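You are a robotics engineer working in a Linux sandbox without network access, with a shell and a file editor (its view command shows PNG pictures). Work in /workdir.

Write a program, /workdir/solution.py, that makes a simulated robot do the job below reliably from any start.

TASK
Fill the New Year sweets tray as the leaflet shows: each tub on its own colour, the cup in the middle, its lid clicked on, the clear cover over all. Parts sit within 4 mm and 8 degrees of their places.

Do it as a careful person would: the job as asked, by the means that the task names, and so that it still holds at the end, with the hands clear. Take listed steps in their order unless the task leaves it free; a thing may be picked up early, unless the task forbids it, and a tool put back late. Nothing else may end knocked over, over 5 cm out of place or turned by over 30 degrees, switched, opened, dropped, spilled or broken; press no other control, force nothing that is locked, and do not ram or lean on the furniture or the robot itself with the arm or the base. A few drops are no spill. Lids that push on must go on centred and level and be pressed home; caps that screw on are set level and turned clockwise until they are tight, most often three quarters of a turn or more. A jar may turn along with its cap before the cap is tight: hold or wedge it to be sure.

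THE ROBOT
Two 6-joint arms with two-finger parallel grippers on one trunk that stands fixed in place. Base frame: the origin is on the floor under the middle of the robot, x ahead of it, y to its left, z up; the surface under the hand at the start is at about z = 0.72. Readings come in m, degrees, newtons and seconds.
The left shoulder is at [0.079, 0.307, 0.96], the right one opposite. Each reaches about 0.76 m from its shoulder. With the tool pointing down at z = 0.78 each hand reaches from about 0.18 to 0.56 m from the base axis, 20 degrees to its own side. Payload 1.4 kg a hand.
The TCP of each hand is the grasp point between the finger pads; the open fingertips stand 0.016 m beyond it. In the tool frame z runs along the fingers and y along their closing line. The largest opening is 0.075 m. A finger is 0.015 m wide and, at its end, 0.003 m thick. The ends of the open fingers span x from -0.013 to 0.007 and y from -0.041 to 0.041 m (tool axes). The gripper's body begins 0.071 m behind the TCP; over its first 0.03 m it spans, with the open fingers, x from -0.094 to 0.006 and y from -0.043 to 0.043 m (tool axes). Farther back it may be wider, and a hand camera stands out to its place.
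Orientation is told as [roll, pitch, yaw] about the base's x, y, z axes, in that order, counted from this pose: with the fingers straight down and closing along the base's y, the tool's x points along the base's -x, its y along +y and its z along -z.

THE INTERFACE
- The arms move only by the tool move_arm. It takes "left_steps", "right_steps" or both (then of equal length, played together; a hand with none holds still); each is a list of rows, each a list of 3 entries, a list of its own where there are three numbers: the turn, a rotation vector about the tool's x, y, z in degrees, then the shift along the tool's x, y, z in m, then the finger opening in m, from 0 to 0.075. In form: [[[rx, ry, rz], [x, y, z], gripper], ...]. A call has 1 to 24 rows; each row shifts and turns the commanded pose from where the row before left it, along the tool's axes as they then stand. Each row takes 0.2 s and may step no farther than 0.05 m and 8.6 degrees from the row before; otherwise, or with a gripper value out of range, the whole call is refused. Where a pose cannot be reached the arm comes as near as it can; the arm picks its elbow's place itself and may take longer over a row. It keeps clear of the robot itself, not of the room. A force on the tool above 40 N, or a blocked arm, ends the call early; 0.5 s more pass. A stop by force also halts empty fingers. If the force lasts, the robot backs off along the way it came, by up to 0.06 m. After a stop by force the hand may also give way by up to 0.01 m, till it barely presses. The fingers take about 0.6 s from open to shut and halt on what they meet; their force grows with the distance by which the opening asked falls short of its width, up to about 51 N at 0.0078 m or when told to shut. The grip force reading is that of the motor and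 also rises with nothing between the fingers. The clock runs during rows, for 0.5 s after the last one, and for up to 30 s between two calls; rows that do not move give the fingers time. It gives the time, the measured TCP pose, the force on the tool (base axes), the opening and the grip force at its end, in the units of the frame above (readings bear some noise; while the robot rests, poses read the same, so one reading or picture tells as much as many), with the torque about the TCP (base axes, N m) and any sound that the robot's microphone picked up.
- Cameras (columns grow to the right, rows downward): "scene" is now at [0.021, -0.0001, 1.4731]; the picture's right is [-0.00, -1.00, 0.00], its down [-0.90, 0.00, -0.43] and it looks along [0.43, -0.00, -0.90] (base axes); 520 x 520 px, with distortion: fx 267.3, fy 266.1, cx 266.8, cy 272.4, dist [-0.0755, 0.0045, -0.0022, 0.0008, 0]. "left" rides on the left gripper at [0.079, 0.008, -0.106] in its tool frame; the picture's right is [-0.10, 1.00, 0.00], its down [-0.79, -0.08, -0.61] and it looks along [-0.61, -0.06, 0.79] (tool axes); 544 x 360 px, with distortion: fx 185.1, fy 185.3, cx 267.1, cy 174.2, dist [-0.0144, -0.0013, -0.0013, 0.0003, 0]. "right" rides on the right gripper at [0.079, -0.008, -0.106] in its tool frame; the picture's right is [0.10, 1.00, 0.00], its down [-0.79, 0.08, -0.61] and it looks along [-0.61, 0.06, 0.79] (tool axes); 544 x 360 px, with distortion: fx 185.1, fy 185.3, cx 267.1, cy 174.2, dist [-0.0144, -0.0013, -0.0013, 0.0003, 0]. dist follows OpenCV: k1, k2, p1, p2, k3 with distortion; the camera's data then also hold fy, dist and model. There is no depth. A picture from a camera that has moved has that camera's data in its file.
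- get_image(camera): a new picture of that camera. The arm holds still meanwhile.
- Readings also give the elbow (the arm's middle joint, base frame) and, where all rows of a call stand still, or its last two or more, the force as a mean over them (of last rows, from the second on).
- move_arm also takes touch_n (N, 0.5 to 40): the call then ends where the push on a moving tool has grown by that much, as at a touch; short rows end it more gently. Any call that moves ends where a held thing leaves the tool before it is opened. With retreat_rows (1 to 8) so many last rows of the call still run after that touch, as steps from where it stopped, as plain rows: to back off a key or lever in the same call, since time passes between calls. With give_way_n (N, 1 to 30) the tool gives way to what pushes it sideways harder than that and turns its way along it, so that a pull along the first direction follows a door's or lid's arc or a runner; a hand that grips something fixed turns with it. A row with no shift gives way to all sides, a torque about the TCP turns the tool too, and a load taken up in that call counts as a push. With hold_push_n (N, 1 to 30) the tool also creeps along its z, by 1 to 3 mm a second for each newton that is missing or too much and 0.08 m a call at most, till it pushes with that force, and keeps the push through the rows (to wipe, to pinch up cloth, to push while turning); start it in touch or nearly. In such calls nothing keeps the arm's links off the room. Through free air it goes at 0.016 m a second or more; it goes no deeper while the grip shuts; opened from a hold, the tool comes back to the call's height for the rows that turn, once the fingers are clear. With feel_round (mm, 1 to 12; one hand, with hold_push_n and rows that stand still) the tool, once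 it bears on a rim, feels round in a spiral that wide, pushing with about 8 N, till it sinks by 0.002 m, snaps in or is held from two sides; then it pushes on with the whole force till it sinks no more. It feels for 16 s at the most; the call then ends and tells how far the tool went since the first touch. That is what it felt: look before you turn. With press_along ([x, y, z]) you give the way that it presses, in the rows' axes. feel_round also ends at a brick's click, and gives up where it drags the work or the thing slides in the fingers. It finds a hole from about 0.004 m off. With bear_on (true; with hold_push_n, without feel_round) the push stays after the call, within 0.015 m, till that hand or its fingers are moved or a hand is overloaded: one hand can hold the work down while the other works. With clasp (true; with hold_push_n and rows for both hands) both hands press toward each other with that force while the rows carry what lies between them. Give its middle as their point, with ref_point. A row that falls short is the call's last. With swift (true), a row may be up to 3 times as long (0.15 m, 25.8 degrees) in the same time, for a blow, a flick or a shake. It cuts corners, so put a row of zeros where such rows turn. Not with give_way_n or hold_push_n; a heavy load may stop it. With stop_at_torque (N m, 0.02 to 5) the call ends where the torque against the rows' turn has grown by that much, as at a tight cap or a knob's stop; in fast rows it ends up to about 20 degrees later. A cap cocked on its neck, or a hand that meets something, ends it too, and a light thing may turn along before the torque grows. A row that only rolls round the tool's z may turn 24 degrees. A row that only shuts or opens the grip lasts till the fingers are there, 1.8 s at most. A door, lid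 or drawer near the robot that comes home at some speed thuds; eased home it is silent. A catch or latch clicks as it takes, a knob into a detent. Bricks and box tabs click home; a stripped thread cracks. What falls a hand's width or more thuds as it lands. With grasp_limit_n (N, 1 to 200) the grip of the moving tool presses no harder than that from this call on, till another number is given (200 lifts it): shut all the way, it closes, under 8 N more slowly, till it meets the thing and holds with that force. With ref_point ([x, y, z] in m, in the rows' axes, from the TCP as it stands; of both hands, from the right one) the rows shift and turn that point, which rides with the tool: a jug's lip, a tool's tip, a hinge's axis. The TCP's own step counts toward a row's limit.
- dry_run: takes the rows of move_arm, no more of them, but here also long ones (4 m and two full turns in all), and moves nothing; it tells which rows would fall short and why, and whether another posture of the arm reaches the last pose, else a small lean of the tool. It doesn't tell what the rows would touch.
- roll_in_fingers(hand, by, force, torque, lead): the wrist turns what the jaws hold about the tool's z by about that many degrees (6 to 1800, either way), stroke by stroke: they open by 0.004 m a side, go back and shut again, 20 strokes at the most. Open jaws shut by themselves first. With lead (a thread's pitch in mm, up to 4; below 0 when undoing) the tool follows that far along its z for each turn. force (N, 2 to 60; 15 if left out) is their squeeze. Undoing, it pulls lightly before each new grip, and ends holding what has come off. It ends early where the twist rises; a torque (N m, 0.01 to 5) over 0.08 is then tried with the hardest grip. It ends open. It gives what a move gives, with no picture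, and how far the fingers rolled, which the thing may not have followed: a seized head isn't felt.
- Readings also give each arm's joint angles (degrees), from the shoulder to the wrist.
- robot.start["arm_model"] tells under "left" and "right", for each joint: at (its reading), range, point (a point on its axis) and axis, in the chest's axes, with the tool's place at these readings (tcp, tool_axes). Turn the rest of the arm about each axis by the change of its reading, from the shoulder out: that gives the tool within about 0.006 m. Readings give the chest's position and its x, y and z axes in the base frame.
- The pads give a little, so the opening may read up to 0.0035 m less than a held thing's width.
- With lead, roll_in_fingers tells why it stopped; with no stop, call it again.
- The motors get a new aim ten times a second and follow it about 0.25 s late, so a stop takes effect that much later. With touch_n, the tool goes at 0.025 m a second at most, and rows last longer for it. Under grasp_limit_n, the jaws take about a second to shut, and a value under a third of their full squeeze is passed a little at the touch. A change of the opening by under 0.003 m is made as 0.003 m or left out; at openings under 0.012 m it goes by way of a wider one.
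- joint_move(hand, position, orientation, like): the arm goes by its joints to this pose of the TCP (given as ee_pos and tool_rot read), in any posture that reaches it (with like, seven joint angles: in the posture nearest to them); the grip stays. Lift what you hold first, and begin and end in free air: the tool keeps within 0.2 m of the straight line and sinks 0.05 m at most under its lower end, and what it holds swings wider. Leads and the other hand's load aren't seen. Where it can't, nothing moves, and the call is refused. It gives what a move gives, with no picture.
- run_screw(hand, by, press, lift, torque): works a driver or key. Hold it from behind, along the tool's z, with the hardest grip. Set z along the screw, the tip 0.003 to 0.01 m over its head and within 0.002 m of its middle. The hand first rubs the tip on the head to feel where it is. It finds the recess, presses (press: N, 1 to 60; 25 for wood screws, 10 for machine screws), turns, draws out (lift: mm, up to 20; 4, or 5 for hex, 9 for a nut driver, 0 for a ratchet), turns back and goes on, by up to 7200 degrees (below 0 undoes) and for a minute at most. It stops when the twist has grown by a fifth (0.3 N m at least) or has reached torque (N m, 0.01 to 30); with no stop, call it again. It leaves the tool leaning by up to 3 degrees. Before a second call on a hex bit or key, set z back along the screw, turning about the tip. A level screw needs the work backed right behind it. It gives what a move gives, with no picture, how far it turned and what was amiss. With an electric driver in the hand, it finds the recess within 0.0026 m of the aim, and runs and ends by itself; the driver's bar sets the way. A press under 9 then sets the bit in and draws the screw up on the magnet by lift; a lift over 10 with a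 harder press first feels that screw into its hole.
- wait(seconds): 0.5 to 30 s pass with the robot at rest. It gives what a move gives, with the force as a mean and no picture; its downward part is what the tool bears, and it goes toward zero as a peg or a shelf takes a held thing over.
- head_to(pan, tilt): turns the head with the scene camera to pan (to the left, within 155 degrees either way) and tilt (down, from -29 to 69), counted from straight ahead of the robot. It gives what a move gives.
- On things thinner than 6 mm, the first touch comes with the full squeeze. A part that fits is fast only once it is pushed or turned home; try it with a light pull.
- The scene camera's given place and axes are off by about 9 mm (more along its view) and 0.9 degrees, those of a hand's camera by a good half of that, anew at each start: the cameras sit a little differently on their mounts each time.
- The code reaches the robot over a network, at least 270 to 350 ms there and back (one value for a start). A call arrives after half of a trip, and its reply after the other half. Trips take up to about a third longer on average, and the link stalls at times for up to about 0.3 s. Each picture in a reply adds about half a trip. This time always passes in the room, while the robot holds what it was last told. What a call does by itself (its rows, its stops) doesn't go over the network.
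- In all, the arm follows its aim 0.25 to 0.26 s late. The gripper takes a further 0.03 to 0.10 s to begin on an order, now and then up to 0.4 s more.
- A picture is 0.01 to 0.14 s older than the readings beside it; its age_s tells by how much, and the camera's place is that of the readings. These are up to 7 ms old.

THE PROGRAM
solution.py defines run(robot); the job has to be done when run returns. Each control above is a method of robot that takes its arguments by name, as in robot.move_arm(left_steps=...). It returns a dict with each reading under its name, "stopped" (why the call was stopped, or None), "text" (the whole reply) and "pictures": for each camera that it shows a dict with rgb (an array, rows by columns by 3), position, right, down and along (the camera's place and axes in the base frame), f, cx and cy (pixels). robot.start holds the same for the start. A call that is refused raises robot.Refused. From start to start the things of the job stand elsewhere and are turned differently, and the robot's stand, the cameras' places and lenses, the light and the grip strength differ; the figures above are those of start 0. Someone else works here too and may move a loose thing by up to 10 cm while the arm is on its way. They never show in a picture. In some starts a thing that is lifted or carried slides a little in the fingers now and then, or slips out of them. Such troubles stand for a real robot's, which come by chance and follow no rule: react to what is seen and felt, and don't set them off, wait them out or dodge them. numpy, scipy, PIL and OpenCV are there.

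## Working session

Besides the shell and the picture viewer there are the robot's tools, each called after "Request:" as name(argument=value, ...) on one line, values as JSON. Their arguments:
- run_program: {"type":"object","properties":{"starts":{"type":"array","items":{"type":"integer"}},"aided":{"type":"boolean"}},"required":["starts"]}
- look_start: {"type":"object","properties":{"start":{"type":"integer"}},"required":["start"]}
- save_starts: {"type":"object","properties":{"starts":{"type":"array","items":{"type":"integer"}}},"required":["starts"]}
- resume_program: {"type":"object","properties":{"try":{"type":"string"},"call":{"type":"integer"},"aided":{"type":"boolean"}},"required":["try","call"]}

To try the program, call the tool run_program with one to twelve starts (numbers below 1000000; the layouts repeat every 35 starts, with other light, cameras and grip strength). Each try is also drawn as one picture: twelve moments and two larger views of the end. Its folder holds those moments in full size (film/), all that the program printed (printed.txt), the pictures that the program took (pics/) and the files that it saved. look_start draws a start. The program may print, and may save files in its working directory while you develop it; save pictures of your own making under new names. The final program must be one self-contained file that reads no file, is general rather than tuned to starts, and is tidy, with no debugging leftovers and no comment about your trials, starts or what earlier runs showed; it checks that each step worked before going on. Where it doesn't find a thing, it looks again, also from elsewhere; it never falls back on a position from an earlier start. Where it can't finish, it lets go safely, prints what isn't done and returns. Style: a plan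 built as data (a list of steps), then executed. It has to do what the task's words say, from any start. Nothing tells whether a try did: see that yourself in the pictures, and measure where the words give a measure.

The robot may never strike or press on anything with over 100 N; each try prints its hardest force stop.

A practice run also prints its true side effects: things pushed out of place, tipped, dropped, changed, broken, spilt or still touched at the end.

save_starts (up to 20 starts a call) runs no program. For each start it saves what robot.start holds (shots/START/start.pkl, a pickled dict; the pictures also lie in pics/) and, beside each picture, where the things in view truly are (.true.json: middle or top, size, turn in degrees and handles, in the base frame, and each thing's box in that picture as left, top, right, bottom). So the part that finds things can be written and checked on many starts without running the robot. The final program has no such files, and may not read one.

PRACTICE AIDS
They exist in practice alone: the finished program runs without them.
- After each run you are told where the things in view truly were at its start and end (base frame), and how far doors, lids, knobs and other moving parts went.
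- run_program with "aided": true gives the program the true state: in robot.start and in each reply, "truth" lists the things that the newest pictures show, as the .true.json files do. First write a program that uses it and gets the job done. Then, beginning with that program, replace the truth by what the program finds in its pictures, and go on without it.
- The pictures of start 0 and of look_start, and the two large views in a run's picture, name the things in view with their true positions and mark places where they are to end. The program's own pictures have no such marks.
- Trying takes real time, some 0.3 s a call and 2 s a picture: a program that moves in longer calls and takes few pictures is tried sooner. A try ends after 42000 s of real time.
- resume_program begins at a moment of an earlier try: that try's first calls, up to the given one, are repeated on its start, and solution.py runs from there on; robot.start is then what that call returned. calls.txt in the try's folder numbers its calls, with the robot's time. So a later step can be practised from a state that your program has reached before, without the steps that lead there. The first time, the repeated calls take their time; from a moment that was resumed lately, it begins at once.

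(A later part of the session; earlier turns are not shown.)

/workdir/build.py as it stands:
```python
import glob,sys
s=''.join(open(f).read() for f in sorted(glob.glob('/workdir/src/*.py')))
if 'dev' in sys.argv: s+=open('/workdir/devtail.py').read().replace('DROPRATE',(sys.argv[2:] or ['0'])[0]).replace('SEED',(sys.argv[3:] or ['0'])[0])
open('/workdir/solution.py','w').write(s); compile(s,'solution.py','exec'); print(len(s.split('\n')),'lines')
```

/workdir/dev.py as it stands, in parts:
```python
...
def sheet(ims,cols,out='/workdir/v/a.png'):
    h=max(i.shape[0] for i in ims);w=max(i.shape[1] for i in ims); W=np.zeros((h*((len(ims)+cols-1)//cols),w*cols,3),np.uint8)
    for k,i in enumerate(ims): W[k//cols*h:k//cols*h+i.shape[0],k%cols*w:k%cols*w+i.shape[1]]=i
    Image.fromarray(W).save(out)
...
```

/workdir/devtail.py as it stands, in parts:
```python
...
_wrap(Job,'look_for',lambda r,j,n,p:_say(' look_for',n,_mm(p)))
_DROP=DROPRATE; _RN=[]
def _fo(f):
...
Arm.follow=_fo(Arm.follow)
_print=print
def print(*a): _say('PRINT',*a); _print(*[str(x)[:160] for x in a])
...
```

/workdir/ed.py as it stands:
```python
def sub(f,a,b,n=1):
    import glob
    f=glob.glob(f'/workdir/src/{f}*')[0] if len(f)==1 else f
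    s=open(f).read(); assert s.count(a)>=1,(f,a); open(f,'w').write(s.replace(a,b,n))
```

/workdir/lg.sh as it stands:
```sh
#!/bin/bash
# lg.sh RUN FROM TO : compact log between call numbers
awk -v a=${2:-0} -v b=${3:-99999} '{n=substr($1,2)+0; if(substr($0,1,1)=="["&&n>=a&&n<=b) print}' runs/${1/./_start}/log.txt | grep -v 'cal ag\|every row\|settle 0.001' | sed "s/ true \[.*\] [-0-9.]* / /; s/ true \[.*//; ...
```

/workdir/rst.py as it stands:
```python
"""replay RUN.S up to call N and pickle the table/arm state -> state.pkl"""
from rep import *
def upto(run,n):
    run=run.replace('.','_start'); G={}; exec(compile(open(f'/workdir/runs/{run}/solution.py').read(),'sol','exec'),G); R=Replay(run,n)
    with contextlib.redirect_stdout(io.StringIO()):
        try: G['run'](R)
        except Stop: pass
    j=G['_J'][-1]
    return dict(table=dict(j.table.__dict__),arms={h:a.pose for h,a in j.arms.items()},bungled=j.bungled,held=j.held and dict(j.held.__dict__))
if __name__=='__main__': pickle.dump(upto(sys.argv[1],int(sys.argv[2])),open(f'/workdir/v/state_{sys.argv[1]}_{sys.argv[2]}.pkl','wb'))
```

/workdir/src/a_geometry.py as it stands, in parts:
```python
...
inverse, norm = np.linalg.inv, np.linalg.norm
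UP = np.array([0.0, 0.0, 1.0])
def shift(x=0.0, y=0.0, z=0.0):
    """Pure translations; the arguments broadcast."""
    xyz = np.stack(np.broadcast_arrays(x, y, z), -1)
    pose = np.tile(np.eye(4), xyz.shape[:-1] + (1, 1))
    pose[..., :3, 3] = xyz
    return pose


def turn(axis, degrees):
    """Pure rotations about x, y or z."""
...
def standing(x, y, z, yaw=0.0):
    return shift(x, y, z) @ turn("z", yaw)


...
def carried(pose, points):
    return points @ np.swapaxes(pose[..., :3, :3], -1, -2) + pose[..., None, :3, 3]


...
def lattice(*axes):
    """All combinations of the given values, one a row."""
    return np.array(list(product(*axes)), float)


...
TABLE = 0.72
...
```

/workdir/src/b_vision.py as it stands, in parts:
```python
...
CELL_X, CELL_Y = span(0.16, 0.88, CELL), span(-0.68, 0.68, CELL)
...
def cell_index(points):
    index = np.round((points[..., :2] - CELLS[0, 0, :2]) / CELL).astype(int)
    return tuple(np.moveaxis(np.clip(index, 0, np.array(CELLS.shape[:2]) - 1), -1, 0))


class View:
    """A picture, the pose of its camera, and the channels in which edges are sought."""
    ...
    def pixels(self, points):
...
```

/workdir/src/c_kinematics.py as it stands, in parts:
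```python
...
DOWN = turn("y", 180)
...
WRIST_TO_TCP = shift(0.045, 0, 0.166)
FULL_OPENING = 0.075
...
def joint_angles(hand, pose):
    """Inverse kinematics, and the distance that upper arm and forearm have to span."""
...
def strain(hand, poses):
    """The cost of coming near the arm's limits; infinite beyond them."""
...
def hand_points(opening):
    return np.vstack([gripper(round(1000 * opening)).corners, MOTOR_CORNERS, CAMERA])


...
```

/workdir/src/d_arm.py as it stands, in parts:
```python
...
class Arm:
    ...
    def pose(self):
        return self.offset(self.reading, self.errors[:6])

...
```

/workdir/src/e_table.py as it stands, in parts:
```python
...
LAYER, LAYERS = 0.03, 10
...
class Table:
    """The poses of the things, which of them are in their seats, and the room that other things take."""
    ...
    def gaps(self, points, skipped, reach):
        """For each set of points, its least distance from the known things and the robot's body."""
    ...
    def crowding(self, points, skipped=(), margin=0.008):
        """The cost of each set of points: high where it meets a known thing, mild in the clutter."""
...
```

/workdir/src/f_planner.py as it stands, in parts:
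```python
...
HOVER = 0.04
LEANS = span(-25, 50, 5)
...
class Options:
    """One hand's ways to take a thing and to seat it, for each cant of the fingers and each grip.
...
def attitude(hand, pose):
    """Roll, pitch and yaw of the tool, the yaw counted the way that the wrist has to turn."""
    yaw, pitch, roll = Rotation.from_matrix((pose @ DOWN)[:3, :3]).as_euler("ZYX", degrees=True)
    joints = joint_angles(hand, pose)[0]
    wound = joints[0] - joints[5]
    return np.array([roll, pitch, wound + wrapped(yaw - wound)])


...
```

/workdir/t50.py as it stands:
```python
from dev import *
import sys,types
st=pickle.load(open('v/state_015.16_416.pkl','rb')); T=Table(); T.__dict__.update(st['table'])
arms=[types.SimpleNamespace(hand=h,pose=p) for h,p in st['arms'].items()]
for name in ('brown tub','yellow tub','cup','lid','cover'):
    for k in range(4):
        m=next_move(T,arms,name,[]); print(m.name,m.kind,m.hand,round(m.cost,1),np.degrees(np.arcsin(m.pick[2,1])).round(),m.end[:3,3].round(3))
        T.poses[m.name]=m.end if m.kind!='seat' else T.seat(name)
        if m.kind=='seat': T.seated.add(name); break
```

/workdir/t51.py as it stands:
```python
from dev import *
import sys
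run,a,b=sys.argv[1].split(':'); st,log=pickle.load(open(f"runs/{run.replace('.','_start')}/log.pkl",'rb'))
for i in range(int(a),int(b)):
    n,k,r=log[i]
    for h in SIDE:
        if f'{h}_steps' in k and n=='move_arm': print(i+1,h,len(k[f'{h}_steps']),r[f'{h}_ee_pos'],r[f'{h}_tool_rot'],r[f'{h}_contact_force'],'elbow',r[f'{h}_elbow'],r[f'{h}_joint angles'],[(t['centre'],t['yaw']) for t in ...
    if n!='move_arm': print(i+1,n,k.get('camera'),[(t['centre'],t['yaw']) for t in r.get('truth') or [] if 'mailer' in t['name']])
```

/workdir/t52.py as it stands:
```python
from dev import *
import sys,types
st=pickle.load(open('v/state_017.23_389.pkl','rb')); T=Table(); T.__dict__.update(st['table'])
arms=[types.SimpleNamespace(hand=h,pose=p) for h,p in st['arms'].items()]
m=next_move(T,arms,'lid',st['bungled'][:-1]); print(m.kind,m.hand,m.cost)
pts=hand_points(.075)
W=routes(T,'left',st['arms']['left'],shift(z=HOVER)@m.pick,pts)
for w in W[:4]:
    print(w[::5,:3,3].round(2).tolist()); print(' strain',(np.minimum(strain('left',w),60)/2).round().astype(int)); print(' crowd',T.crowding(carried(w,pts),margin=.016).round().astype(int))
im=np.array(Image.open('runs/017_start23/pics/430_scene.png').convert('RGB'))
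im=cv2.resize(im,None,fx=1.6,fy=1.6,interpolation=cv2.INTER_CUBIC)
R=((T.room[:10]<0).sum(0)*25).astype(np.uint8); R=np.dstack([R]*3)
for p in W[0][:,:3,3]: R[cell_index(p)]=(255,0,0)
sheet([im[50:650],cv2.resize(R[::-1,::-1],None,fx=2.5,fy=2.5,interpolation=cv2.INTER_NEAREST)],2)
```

View /workdir/v/a.png

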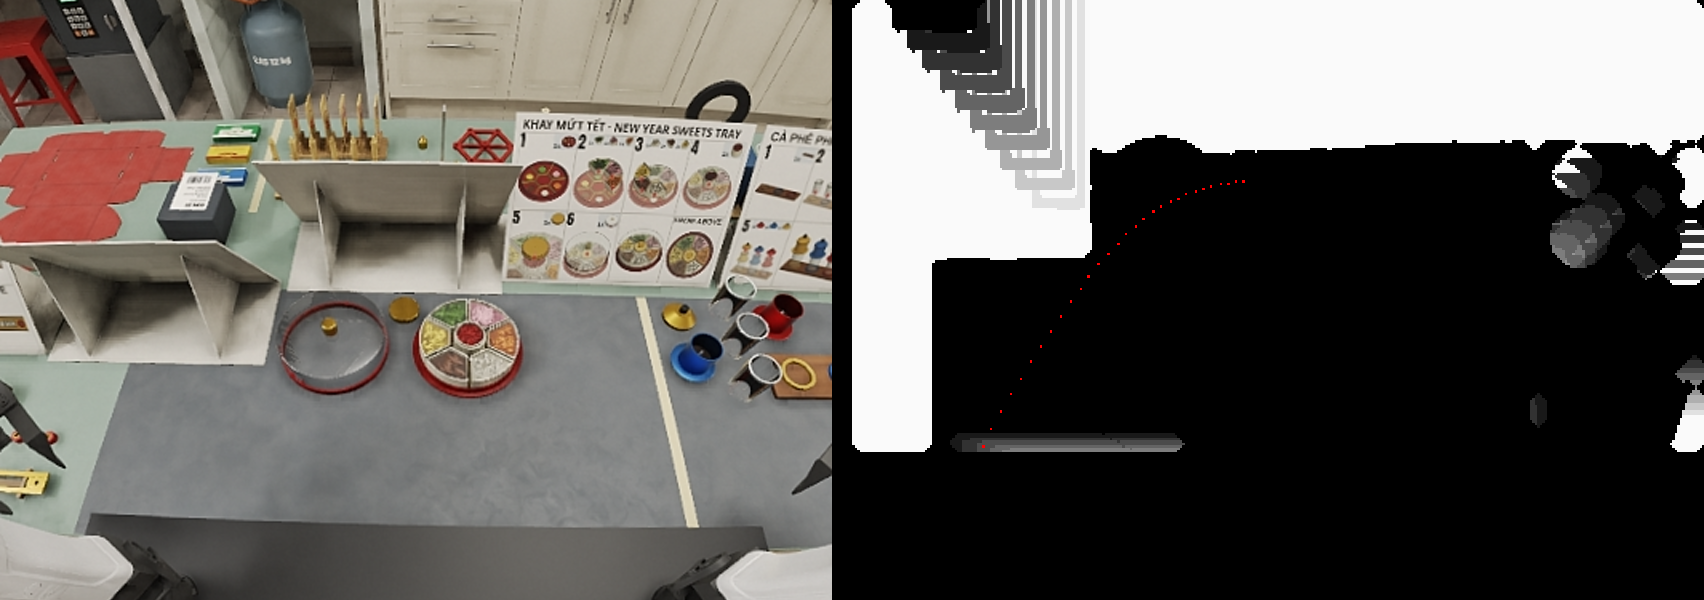

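```bash
cd /workdir && sed -i "s/'mailer' in t\['name'\]/sys.argv[2] in t['name']/g; s/,'elbow',r\[f'{h}_elbow'\],r\[f'{h}_joint angles'\]//" t51.py && ./lg.sh 017.6 410 432 | cut -c1-130; python t51.py 017.6:418:432 lantern\ l; ./lg.sh 017.7 388 410 | cut -c1-130;  python t51.py 017.7:393:407 lantern\ l
```

```text
[414]    sink [1.0,0.3,0.9,-0.2,0.0,0.2] [-1.7,1.1,0.1]
[419]  tray 0.98 err [-5.6,-10.9,0.7] yaw -1.1 tilt 0.4/0
[419]  measure cup True 0.95 err [-6.1,-10.2,0.3] yaw 0.0 tilt 0.7/0 off [0.4,0.5,0.5,-0.2,0.3,-1.1]
[423] == survey t None cpu 64 seated 7 missing []
[423] plan lid seat left lean 25 cant -0 tilt 0 cost 15.3 
[428]  measure lid True 0.65 err [-4.4,-13.7,-0.1] yaw 0.0 tilt 0.0/0 
[428] plan lid seat left lean 25 cant -0 tilt 0 cost 12.1 
419 get_image left [([0.686, 0.12, 0.853], 90.0)]
420 dry_run None [([0.686, 0.12, 0.853], 90.0)]
421 left 24 [0.2209, 0.3983, 0.9156] [-0.4, -3.1, 28.0] [-1.2, -2.3, -2.0] []
422 left 4 [0.1656, 0.4734, 0.9306] [-0.9, -0.6, 48.1] [-0.7, -3.9, -1.2] []
423 get_image scene []
424 dry_run None []
425 left 24 [0.4989, 0.1423, 0.8128] [1.2, -22.8, -76.4] [-5.6, 2.7, 0.9] [([0.686, 0.12, 0.853], 90.0)]
426 left 3 [0.5502, 0.1004, 0.7982] [1.7, -25.8, -92.0] [3.1, -0.3, 0.1] [([0.692, 0.12, 0.856], 90.0)]
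427 left 1 [0.5484, 0.0983, 0.7841] [1.5, -25.7, -92.6] [5.6, -1.5, 1.2] [([0.69, 0.12, 0.854], 90.0)]
428 get_image left [([0.69, 0.12, 0.854], 90.0)]
429 left 1 [0.5475, 0.098, 0.7804] [1.8, -25.6, -95.1] [-3.2, 1.3, 0.1] [([0.69, 0.12, 0.854], 90.0)]
430 left 1 [0.5482, 0.0973, 0.7747] [1.7, -25.5, -95.1] [-3.8, 1.8, 1.7] [([0.69, 0.12, 0.853], 90.0)]
431 left 1 [0.5468, 0.097, 0.7661] [1.1, -25.8, -95.1] [-4.0, 1.5, 1.1] [([0.688, 0.12, 0.853], 90.0)]
432 left 1 [0.5507, 0.0972, 0.7628] [1.9, -25.9, -95.3] [6.0, -2.3, -0.8] [([0.688, 0.12, 0.853], 90.0)]
[389]    sink [0.3,-0.2,0.9,0.1,0.3,0.1] [0.0,-0.3,0.7]
[394]  tray 0.93 err [-4.1,-4.4,1.3] yaw -1.0 tilt 0.2/0
[394]  measure cup True 1.0 err [-5.8,-5.0,2.1] yaw 0.0 tilt 0.2/0 off [-0.7,0.5,1.6,0.2,0.3,-0.1]
[400] == survey t None cpu 54 seated 7 missing []
[400] plan lid seat left lean 10 cant -0 tilt 0 cost 13.1 
[405]  measure lid True 0.8 err [-2.9,-5.9,0.3] yaw 0.0 tilt 0.1/0 
[405] plan lid seat left lean 5 cant -0 tilt 0 cost 9.6 
394 get_image left [([0.686, 0.17, 0.853], 90.0)]
395 left 2 [0.4545, 0.0278, 0.8587] [-0.7, -16.7, 27.3] [0.1, 0.2, -1.6] [([0.686, 0.17, 0.853], 90.0)]
396 dry_run None [([0.686, 0.17, 0.853], 90.0)]
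397 left 24 [0.2102, 0.4316, 0.9252] [-2.9, -2.1, 46.3] [-1.6, -3.0, -1.8] []
398 left 2 [0.1735, 0.4699, 0.9294] [-2.8, -1.4, 47.8] [-0.7, -3.2, 0.0] []
399 left 1 [0.1719, 0.4712, 0.9295] [-2.8, -0.8, 47.8] [-0.3, -0.9, -1.8] []
400 get_image scene []
401 dry_run None []
402 left 24 [0.5008, 0.1838, 0.7999] [0.5, -11.3, -90.0] [-5.9, 0.7, 1.4] [([0.686, 0.17, 0.853], 90.0)]
403 left 3 [0.5514, 0.1474, 0.7844] [1.6, -12.6, -107.4] [-7.8, 1.9, 0.0] [([0.691, 0.17, 0.854], 90.0)]
404 left 1 [0.5492, 0.1449, 0.7813] [1.0, -12.6, -107.5] [-2.1, -0.1, 0.7] [([0.691, 0.17, 0.853], 90.0)]
405 get_image left [([0.691, 0.17, 0.853], 90.0)]
406 left 1 [0.5475, 0.1436, 0.7779] [0.8, -8.1, -109.2] [1.5, -0.3, 0.9] [([0.691, 0.17, 0.853], 90.0)]
407 left 1 [0.5488, 0.1438, 0.7724] [1.1, -8.0, -109.1] [1.9, 0.7, 0.5] [([0.691, 0.17, 0.853], 90.0)]
```

```bash
cd /workdir && (OMP_NUM_THREADS=1 timeout 550 python rst.py 017.6 429 & OMP_NUM_THREADS=1 timeout 550 python rst.py 017.7 406; wait) && cat > t53.py <<'E'
from dev import *
import sys,types
for f in sys.argv[1:]:
    st=pickle.load(open(f'v/state_{f}.pkl','rb')); T=Table(); T.__dict__.update(st['table'])
    arms=[types.SimpleNamespace(hand=h,pose=p) for h,p in st['arms'].items()]
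    print(f,T.poses['lid'][:3,3].round(3),'clutter front',[CELL_X[(T.room[l,:,cell_index(T.poses['lid'][:3,3])[1]]<0)&(CELL_X>.4)].min().round(3) for l in (0,3,6)])
    for a in arms:
        o=Options(T,a,'lid',[]); tot=o.pick_costs[:,0]+o.seat_costs[:,0].min(0)
        P=carried(o.picks[:,0],hand_points(.075)); L=np.clip((P[...,2]-TABLE-.008)//LAYER,0,LAYERS).astype(int); room=T.room[(L,*cell_index(P))].min(-1)
        gap=T.gaps(P,['lid'],.03)
        for s in range(24):
            g=tot[s].argmin()
            if tot[s,g]<40: print(' ',a.hand,'yaw',round(attitude(a.hand,o.picks[s,0,g])[2]),'lean',LEANS[g],'tot',tot[s,g].round(1),'room',(room[s,g]*1e3).round(),'gap',(gap[s,g]*1e3).round(),'strain',max(strain(a.hand,o.picks[s,0,g]),strain(a.hand,shift(z=HOVER)@o.picks[s,0,g])).round(1),'seat',o.seat_costs[:,0].min(0)[g].round(1))
E
OMP_NUM_THREADS=1 python t53.py 017.6_429 017.7_406; ls runs/017_start6/pics | grep left | tr '\n' ' '
```

```text
017.6_429 [0.541 0.084 0.719] clutter front [np.float64(0.588), np.float64(0.588), np.float64(0.588)]
  left yaw -138 lean -20.0 tot 18.2 room -27.0 gap 1.0 strain 0.7 seat 0.8
  left yaw -123 lean -15.0 tot 15.3 room -24.0 gap 7.0 strain 2.0 seat 1.1
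  left yaw -108 lean 15.0 tot 17.2 room -24.0 gap 2.0 strain 3.4 seat 0.5
  left yaw -93 lean 25.0 tot 12.1 room -24.0 gap 6.0 strain 0.1 seat 0.6
  left yaw -78 lean 20.0 tot 14.6 room -36.0 gap 9.0 strain 0.0 seat 0.6
  left yaw -63 lean 20.0 tot 18.4 room -48.0 gap 5.0 strain 0.0 seat 0.6
  left yaw -48 lean 20.0 tot 19.5 room -48.0 gap 3.0 strain 0.0 seat 0.6
  left yaw -33 lean 25.0 tot 16.9 room -38.0 gap 4.0 strain 0.0 seat 0.6
  left yaw -18 lean 25.0 tot 16.5 room -32.0 gap 2.0 strain 0.0 seat 0.6
  left yaw -3 lean 10.0 tot 25.2 room -40.0 gap 1.0 strain 3.9 seat 2.8
  left yaw 42 lean 30.0 tot 19.6 room -33.0 gap 0.0 strain 0.0 seat 0.5
  left yaw 57 lean 25.0 tot 21.0 room -40.0 gap 3.0 strain 2.2 seat 0.6
017.7_406 [0.542 0.142 0.72 ] clutter front [np.float64(0.592), np.float64(0.592), np.float64(0.592)]
  left yaw 88 lean 10.0 tot 15.4 room -28.0 gap 6.0 strain 1.3 seat 0.5
  left yaw -137 lean -20.0 tot 17.2 room -26.0 gap 3.0 strain 2.4 seat 0.5
  left yaw -122 lean -15.0 tot 12.5 room -24.0 gap 12.0 strain 0.0 seat 0.5
  left yaw -107 lean 5.0 tot 9.6 room -16.0 gap 13.0 strain 0.3 seat 0.5
  left yaw -92 lean 15.0 tot 11.4 room -24.0 gap 11.0 strain 0.0 seat 0.5
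  left yaw -77 lean 25.0 tot 14.1 room -32.0 gap 8.0 strain 0.0 seat 0.6
  left yaw -62 lean 20.0 tot 17.2 room -44.0 gap 6.0 strain 0.0 seat 0.6
  left yaw -47 lean 20.0 tot 18.0 room -44.0 gap 4.0 strain 0.0 seat 0.6
  left yaw -32 lean 25.0 tot 17.6 room -39.0 gap 4.0 strain 0.0 seat 0.6
  left yaw -17 lean 25.0 tot 15.2 room -29.0 gap 4.0 strain 0.0 seat 0.6
  left yaw -2 lean 20.0 tot 15.2 room -24.0 gap 2.0 strain 0.0 seat 0.6
  left yaw 13 lean 15.0 tot 20.9 room -44.0 gap 1.0 strain 0.0 seat 0.5
  left yaw 28 lean 30.0 tot 16.0 room -28.0 gap 3.0 strain 0.0 seat 0.5
  left yaw 43 lean 25.0 tot 18.3 room -40.0 gap 4.0 strain 0.0 seat 0.6
  left yaw 58 lean 25.0 tot 17.5 room -40.0 gap 8.0 strain 0.0 seat 0.6
  left yaw 73 lean 25.0 tot 18.4 room -40.0 gap 8.0 strain 0.8 seat 0.6
000_left.json 000_left.png 001_left.json 001_left.png 017_left.json 017_left.png 021_left.json 021_left.png 027_left.json 027_left.png 032_left.json 032_left.png 036_left.json 036_left.png 039_left.json 039_left.png 432_left.json 432_left.png 448_left.json 448_left.png 463_left.json 463_left.png 472_left.json 472_left.png 490_left.json 490_left.png 510_left.json 510_left.png 546_left.json 546_left.png 563_left.json 563_left.png 581_left.json 581_left.png 
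```

```bash
cd /workdir && python - <<'E'
from dev import *
ims=[np.array(Image.open(f).convert('RGB')) for f in ('runs/017_start6/pics/472_left.png','runs/017_start6/pics/490_left.png')]
ims=[cv2.resize(i,None,fx=1.6,fy=1.6) for i in ims]
sheet(ims,2)
E
ls runs/017_start6/film
```

```text
00_0s.png
01_44s.png
02_80s.png
03_135s.png
04_178s.png
05_279s.png
06_349s.png
07_469s.png
08_535s.png
09_623s.png
10_720s.png
11_778s.png
```

View /workdir/v/a.png

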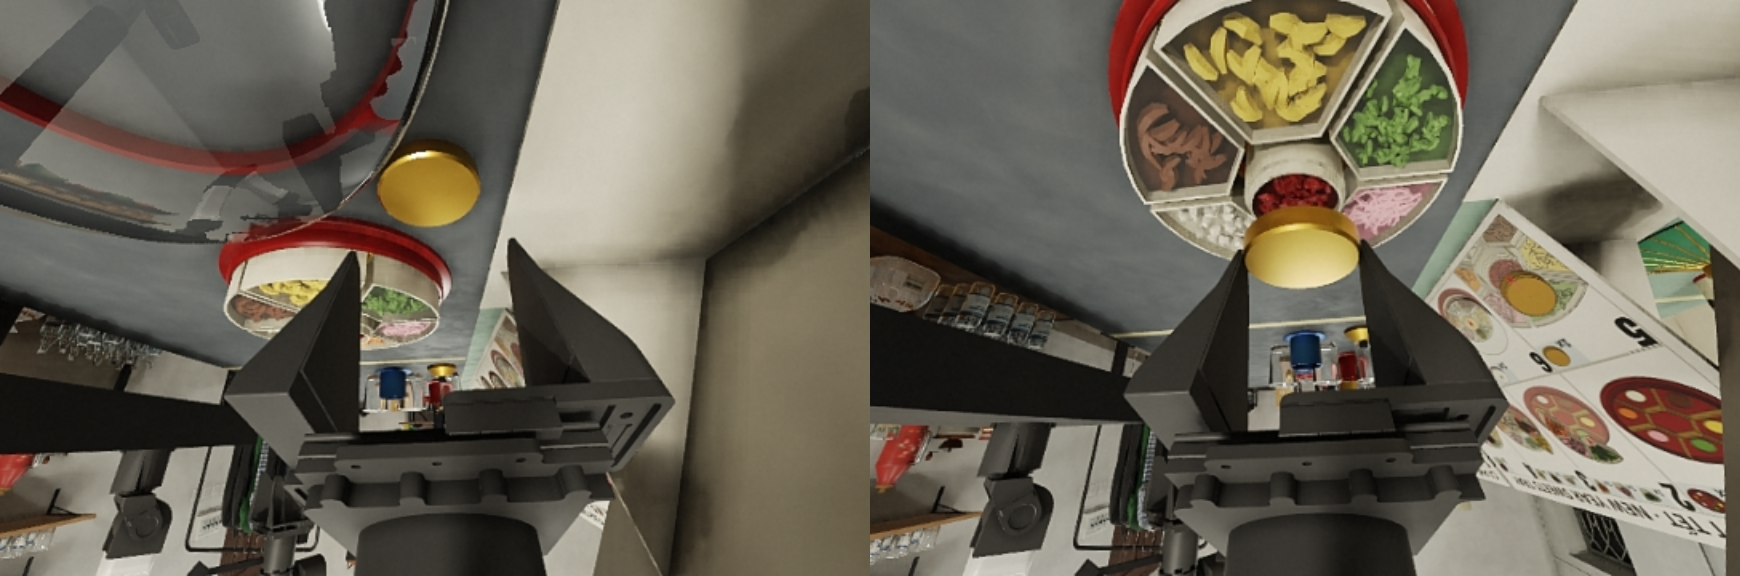

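```bash
cd /workdir && cat > t54.py <<'E'
from dev import *
st,log=pickle.load(open('runs/017_start23/log.pkl','rb'))
v=View(log[387][2]['pictures']['scene'])
for x in (.64,.66,.68,.70,.72,.74): print(x,((v.pixels(np.array([[x,.28,.985],[x,-.14,.985]]))+.5)*1.6-[0,50]).round().tolist())
for x in (.64,.78,.8,.82,.83): print('foot',x,((v.pixels(np.array([[x,.28,.72],[x,-.14,.72]]))+.5)*1.6-[0,50]).round().tolist())
for run,i in (('6',425),('7',402)):
    st,log=pickle.load(open(f'runs/017_start{run}/log.pkl','rb')); r=log[i][2]
    roll,pitch,yaw=r['left_tool_rot']; P=standing(*r['left_ee_pos'],yaw)@turn('y',pitch)@turn('x',roll)@DOWN
    pts=carried(P,hand_points(.075)); k=np.argsort(-pts[:,0])[:3]; print(run,pts[k].round(3).tolist(),'wrist',(P@inverse(WRIST_TO_TCP))[:3,3].round(3),joint_angles('left',P)[0].round())
E
python t54.py
```

```text
0.64 [[242.0, 180.0], [521.0, 178.0]]
0.66 [[245.0, 172.0], [519.0, 170.0]]
0.68 [[247.0, 163.0], [518.0, 161.0]]
0.7 [[250.0, 155.0], [517.0, 153.0]]
0.72 [[252.0, 147.0], [516.0, 145.0]]
0.74 [[254.0, 140.0], [515.0, 137.0]]
foot 0.64 [[285.0, 292.0], [499.0, 291.0]]
foot 0.78 [[295.0, 240.0], [494.0, 239.0]]
foot 0.8 [[296.0, 233.0], [493.0, 232.0]]
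foot 0.82 [[297.0, 226.0], [493.0, 225.0]]
foot 0.83 [[298.0, 223.0], [492.0, 222.0]]
6 [[0.613, 0.083, 0.874], [0.612, 0.127, 0.842], [0.612, 0.105, 0.919]] wrist [0.546 0.132 0.967] [-19.  62.  52.  57.  24.  70.]
7 [[0.615, 0.146, 0.833], [0.615, 0.266, 0.869], [0.61, 0.249, 0.855]] wrist [0.545 0.141 0.956] [-18.  65.  49.  65.  13.  89.]
```

View /workdir/runs/017_start6/film/09_623s.png

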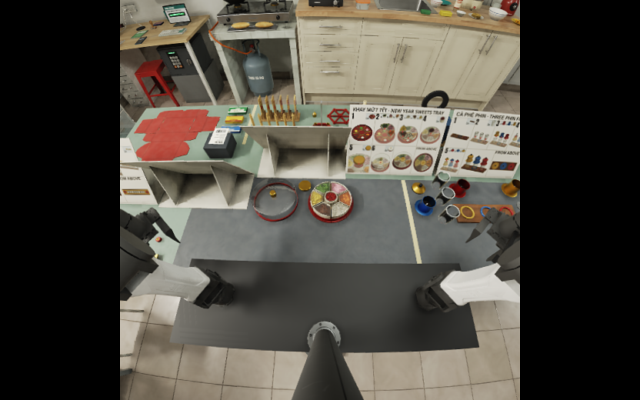

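```bash
cd /workdir && python - <<'E'
from dev import *
fs=sorted(glob.glob('runs/017_start6/film/*.png'))
ims=[cv2.resize(np.array(Image.open(fs[k]).convert('RGB'))[80:320,160:480],None,fx=1.7,fy=1.7,interpolation=cv2.INTER_CUBIC) for k in (1,4,5,7,8,10)]
sheet(ims,3)
E
```

```text
(no output)
```

View /workdir/v/a.png

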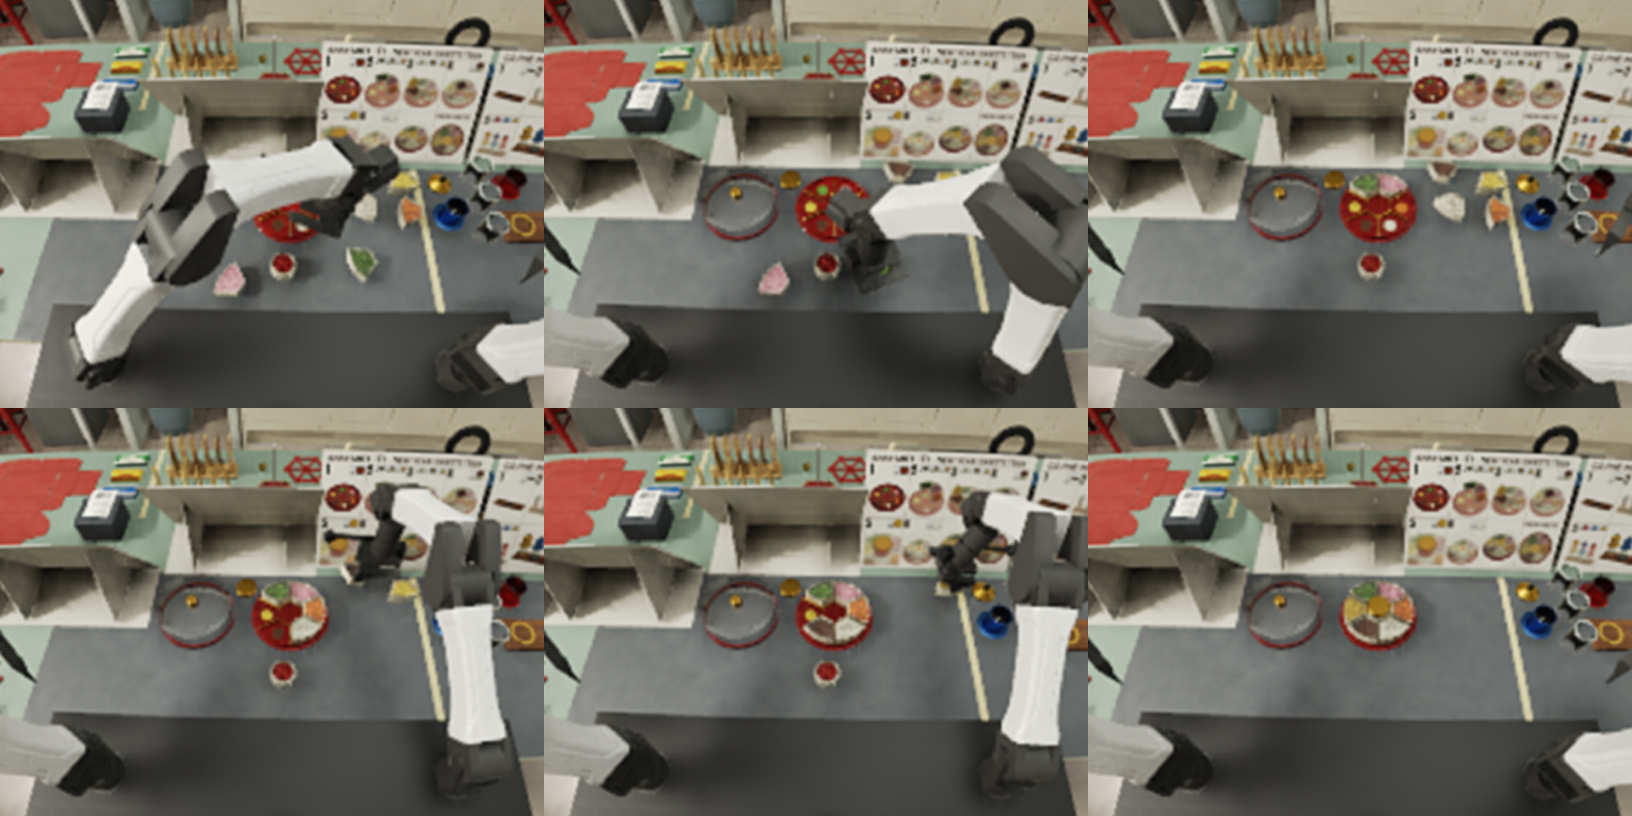

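```bash
cd /workdir && python - <<'E'
from ed import sub
sub('c','''CAMERA = np.array(''','''WRIST_MOTOR = lattice([-0.09, 0.04], [-0.03, 0.03], [-0.03, 0.03])
CAMERA = np.array(''')
sub('c','''def fingers_at(lean, depth):''','''def arm_points(hand, tools, points):
    """These points of the tool frame and the corners of the wrist's motor, at each of the tool poses."""
    cant, roll = np.moveaxis(joint_angles(hand, tools)[0][..., 4:], -1, 0)
    wrists = tools @ inverse(WRIST_TO_TCP) @ turn("z", -roll) @ turn("x", -cant)
    return np.concatenate([carried(tools, points), carried(wrists, WRIST_MOTOR)], -2)


def fingers_at(lean, depth):''')
sub('f','table.crowding(carried(tools[reachable], hand_points(opening)), skipped)','table.crowding(arm_points(hand, tools[reachable], hand_points(opening)), skipped)')
sub('f','''    for lift, bow in product((0, 0.012, 0.025, 0.04, 0.06, 0.09, 0.13), (-0.12, -0.07, -0.03, 0, 0.02, 0.05, 0.1)):
        a, b = (np.maximum(pose[:3, 3], [-1, -1, lowest + lift]) for pose in (start, end))
        way = shift(*(a + share * (b - a) + bow * np.sin(np.pi * share) * inward).T) @ tools
        costs = np.minimum(strain(hand, way), 60) / 2 + table.crowding(carried(way, points), margin=0.016)
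        ways.append((costs.max() / 2 + costs.mean() + 20 * lift + 8 * abs(bow), way))
''','''    for lift, hump, bow in product((0, 0.012, 0.025, 0.04, 0.06, 0.09, 0.13), (0, 0.05),
                                   (-0.12, -0.07, -0.03, 0, 0.02, 0.05, 0.1)):
        a, b = (np.maximum(pose[:3, 3], [-1, -1, lowest + lift]) for pose in (start, end))
        way = shift(*(a + share * (b - a) + np.sin(np.pi * share) * (bow * inward + hump * UP)).T) @ tools
        costs = np.minimum(strain(hand, way), 60) / 2 + table.crowding(arm_points(hand, way, points), margin=0.016)
        ways.append((costs.max() / 4 + costs.sum() / 8 + 20 * lift + 12 * hump + 8 * abs(bow), way))
''')
sub('f','''    return tools, strain(hand, tools) + table.crowding(carried(tools, hand_points(FULL_OPENING)), margin=0.04)''','''    points = arm_points(hand, tools, hand_points(FULL_OPENING))
    return tools, strain(hand, tools) + table.crowding(points, margin=0.04)''')
E
sed -i 's/T.crowding(carried(w,pts)/T.crowding(arm_points("left",w,pts)/' t52.py; time OMP_NUM_THREADS=1 python t52.py | head -7; sed -i "s/P=carried(o.picks\[:,0\],hand_points(.075))/P=arm_points(a.hand,o.picks[:,0],hand_points(.075))/; s/tot\[s,g\]<40/tot[s,g]<tot.min()+3<60/" t53.py; OMP_NUM_THREADS=1 python t53.py 017.6_429 017.7_406 017.23_389;  OMP_NUM_THREADS=1 python t50.py
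```

```text
seat left 24.30609710871762
[[0.17, 0.47, 0.93], [0.23, 0.4, 0.93], [0.3, 0.33, 0.92], [0.37, 0.26, 0.9], [0.44, 0.19, 0.87], [0.53, 0.11, 0.82]]
 strain [0 0 0 0 0 0 0 0 0 0 0 0 0 0 0 0 0 0 0 0 0 0 0 0 0 0 0 0 0 2]
 crowd [14 12  8  3  0  0  0  0  0  0  0  0  0  0  0  0  0  2  4  1  0  0  0  0  0  0  2  7 11 15]
[[0.17, 0.47, 0.93], [0.22, 0.4, 0.93], [0.27, 0.33, 0.92], [0.34, 0.26, 0.9], [0.42, 0.19, 0.87], [0.51, 0.11, 0.82]]
 strain [0 0 0 0 0 0 0 0 0 0 0 0 0 0 0 0 0 0 0 0 0 0 0 0 0 0 0 0 0 2]
 crowd [14 12  8  4  1  3  3  3  1  0  0  0  0  0  0  0  0  0  0  0  0  0  0  0  0  1  0  6 13 15]
017.6_429 [0.541 0.084 0.719] clutter front [np.float64(0.588), np.float64(0.588), np.float64(0.588)]
  left yaw -138 lean -20.0 tot 18.2 room -27.0 gap 1.0 strain 0.7 seat 0.8
  left yaw -123 lean -15.0 tot 15.3 room -24.0 gap 7.0 strain 2.0 seat 1.1
  left yaw -33 lean 25.0 tot 16.9 room -38.0 gap 4.0 strain 0.0 seat 0.6
  left yaw -18 lean 25.0 tot 16.5 room -32.0 gap 2.0 strain 0.0 seat 0.6
017.7_406 [0.542 0.142 0.72 ] clutter front [np.float64(0.592), np.float64(0.592), np.float64(0.592)]
  left yaw -122 lean -15.0 tot 12.5 room -24.0 gap 12.0 strain 0.0 seat 0.5
  left yaw -17 lean 25.0 tot 15.2 room -29.0 gap 4.0 strain 0.0 seat 0.6
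017.23_389 [0.597 0.053 0.72 ] clutter front [np.float64(0.644), np.float64(0.644), np.float64(0.644)]
  left yaw -30 lean 25.0 tot 25.0 room -38.0 gap 4.0 strain 3.5 seat 3.7
  left yaw -15 lean 25.0 tot 24.3 room -32.0 gap 3.0 strain 3.7 seat 3.7
brown tub drag aside right 30.1 24.0 [ 0.534 -0.036  0.718]
brown tub seat left 3.7 -0.0 [0.001 0.    0.   ]
yellow tub drag aside right 47.0 -24.0 [ 0.54  -0.108  0.72 ]
yellow tub lift aside right 9.7 0.0 [0.36 0.   0.72]
yellow tub seat left 2.5 0.0 [0.001 0.    0.   ]
cup seat left 3.7 -0.0 [0. 0. 0.]
lid seat left 21.1 -0.0 [0. 0. 0.]
cover seat left 1.6 -0.0 [0. 0. 0.]
real	0m1.263s
user	0m1.184s
sys	0m0.079s
```

```bash
cd /workdir && python - <<'E'
s=open('devtail.py').read()
a=s.index('_DROP=DROPRATE'); b=s.index('_print=print')
open('devtail.py','w').write(s[:a]+s[b:])
open('build.py','w').write('''import glob,sys
s=''.join(open(f).read() for f in sorted(glob.glob('/workdir/src/*.py')))
if 'dev' in sys.argv: s+=open('/workdir/devtail.py').read()
open('/workdir/solution.py','w').write(s); compile(s,'solution.py','exec'); print(len(s.split('\\n')),'lines')
''')
E
cat > chk.py <<'E'
"""summary of a batch: retries, troubles, final geometry from the last truth"""
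import pickle,sys,glob,numpy as np,re
for a in sys.argv[1:]:
  for d in sorted(glob.glob('runs/'+(a.replace('.','_start') if '.' in a else a+'_*'))):
    L=open(d+'/log.txt').read().split('\n')
    kinds=[k for l in L for k in re.findall(r'plan (\w+).*? (lift|drag) aside',l)]
    print(d[5:],'surveys',sum('== survey' in l for l in L),' '.join(sorted({f'{a}:{b}' for a,b in kinds})))
    for l in L:
        if ('PRINT' in l or 'look_for' in l or 'Traceback' in l or 'Error' in l or ('!!' in l and 'snap' not in l and 'stopped' not in l and 'every row' not in l and 'fall short' not in l)): print('    ',l[:140])
E
python build.py dev
```

```text
1639 lines
```

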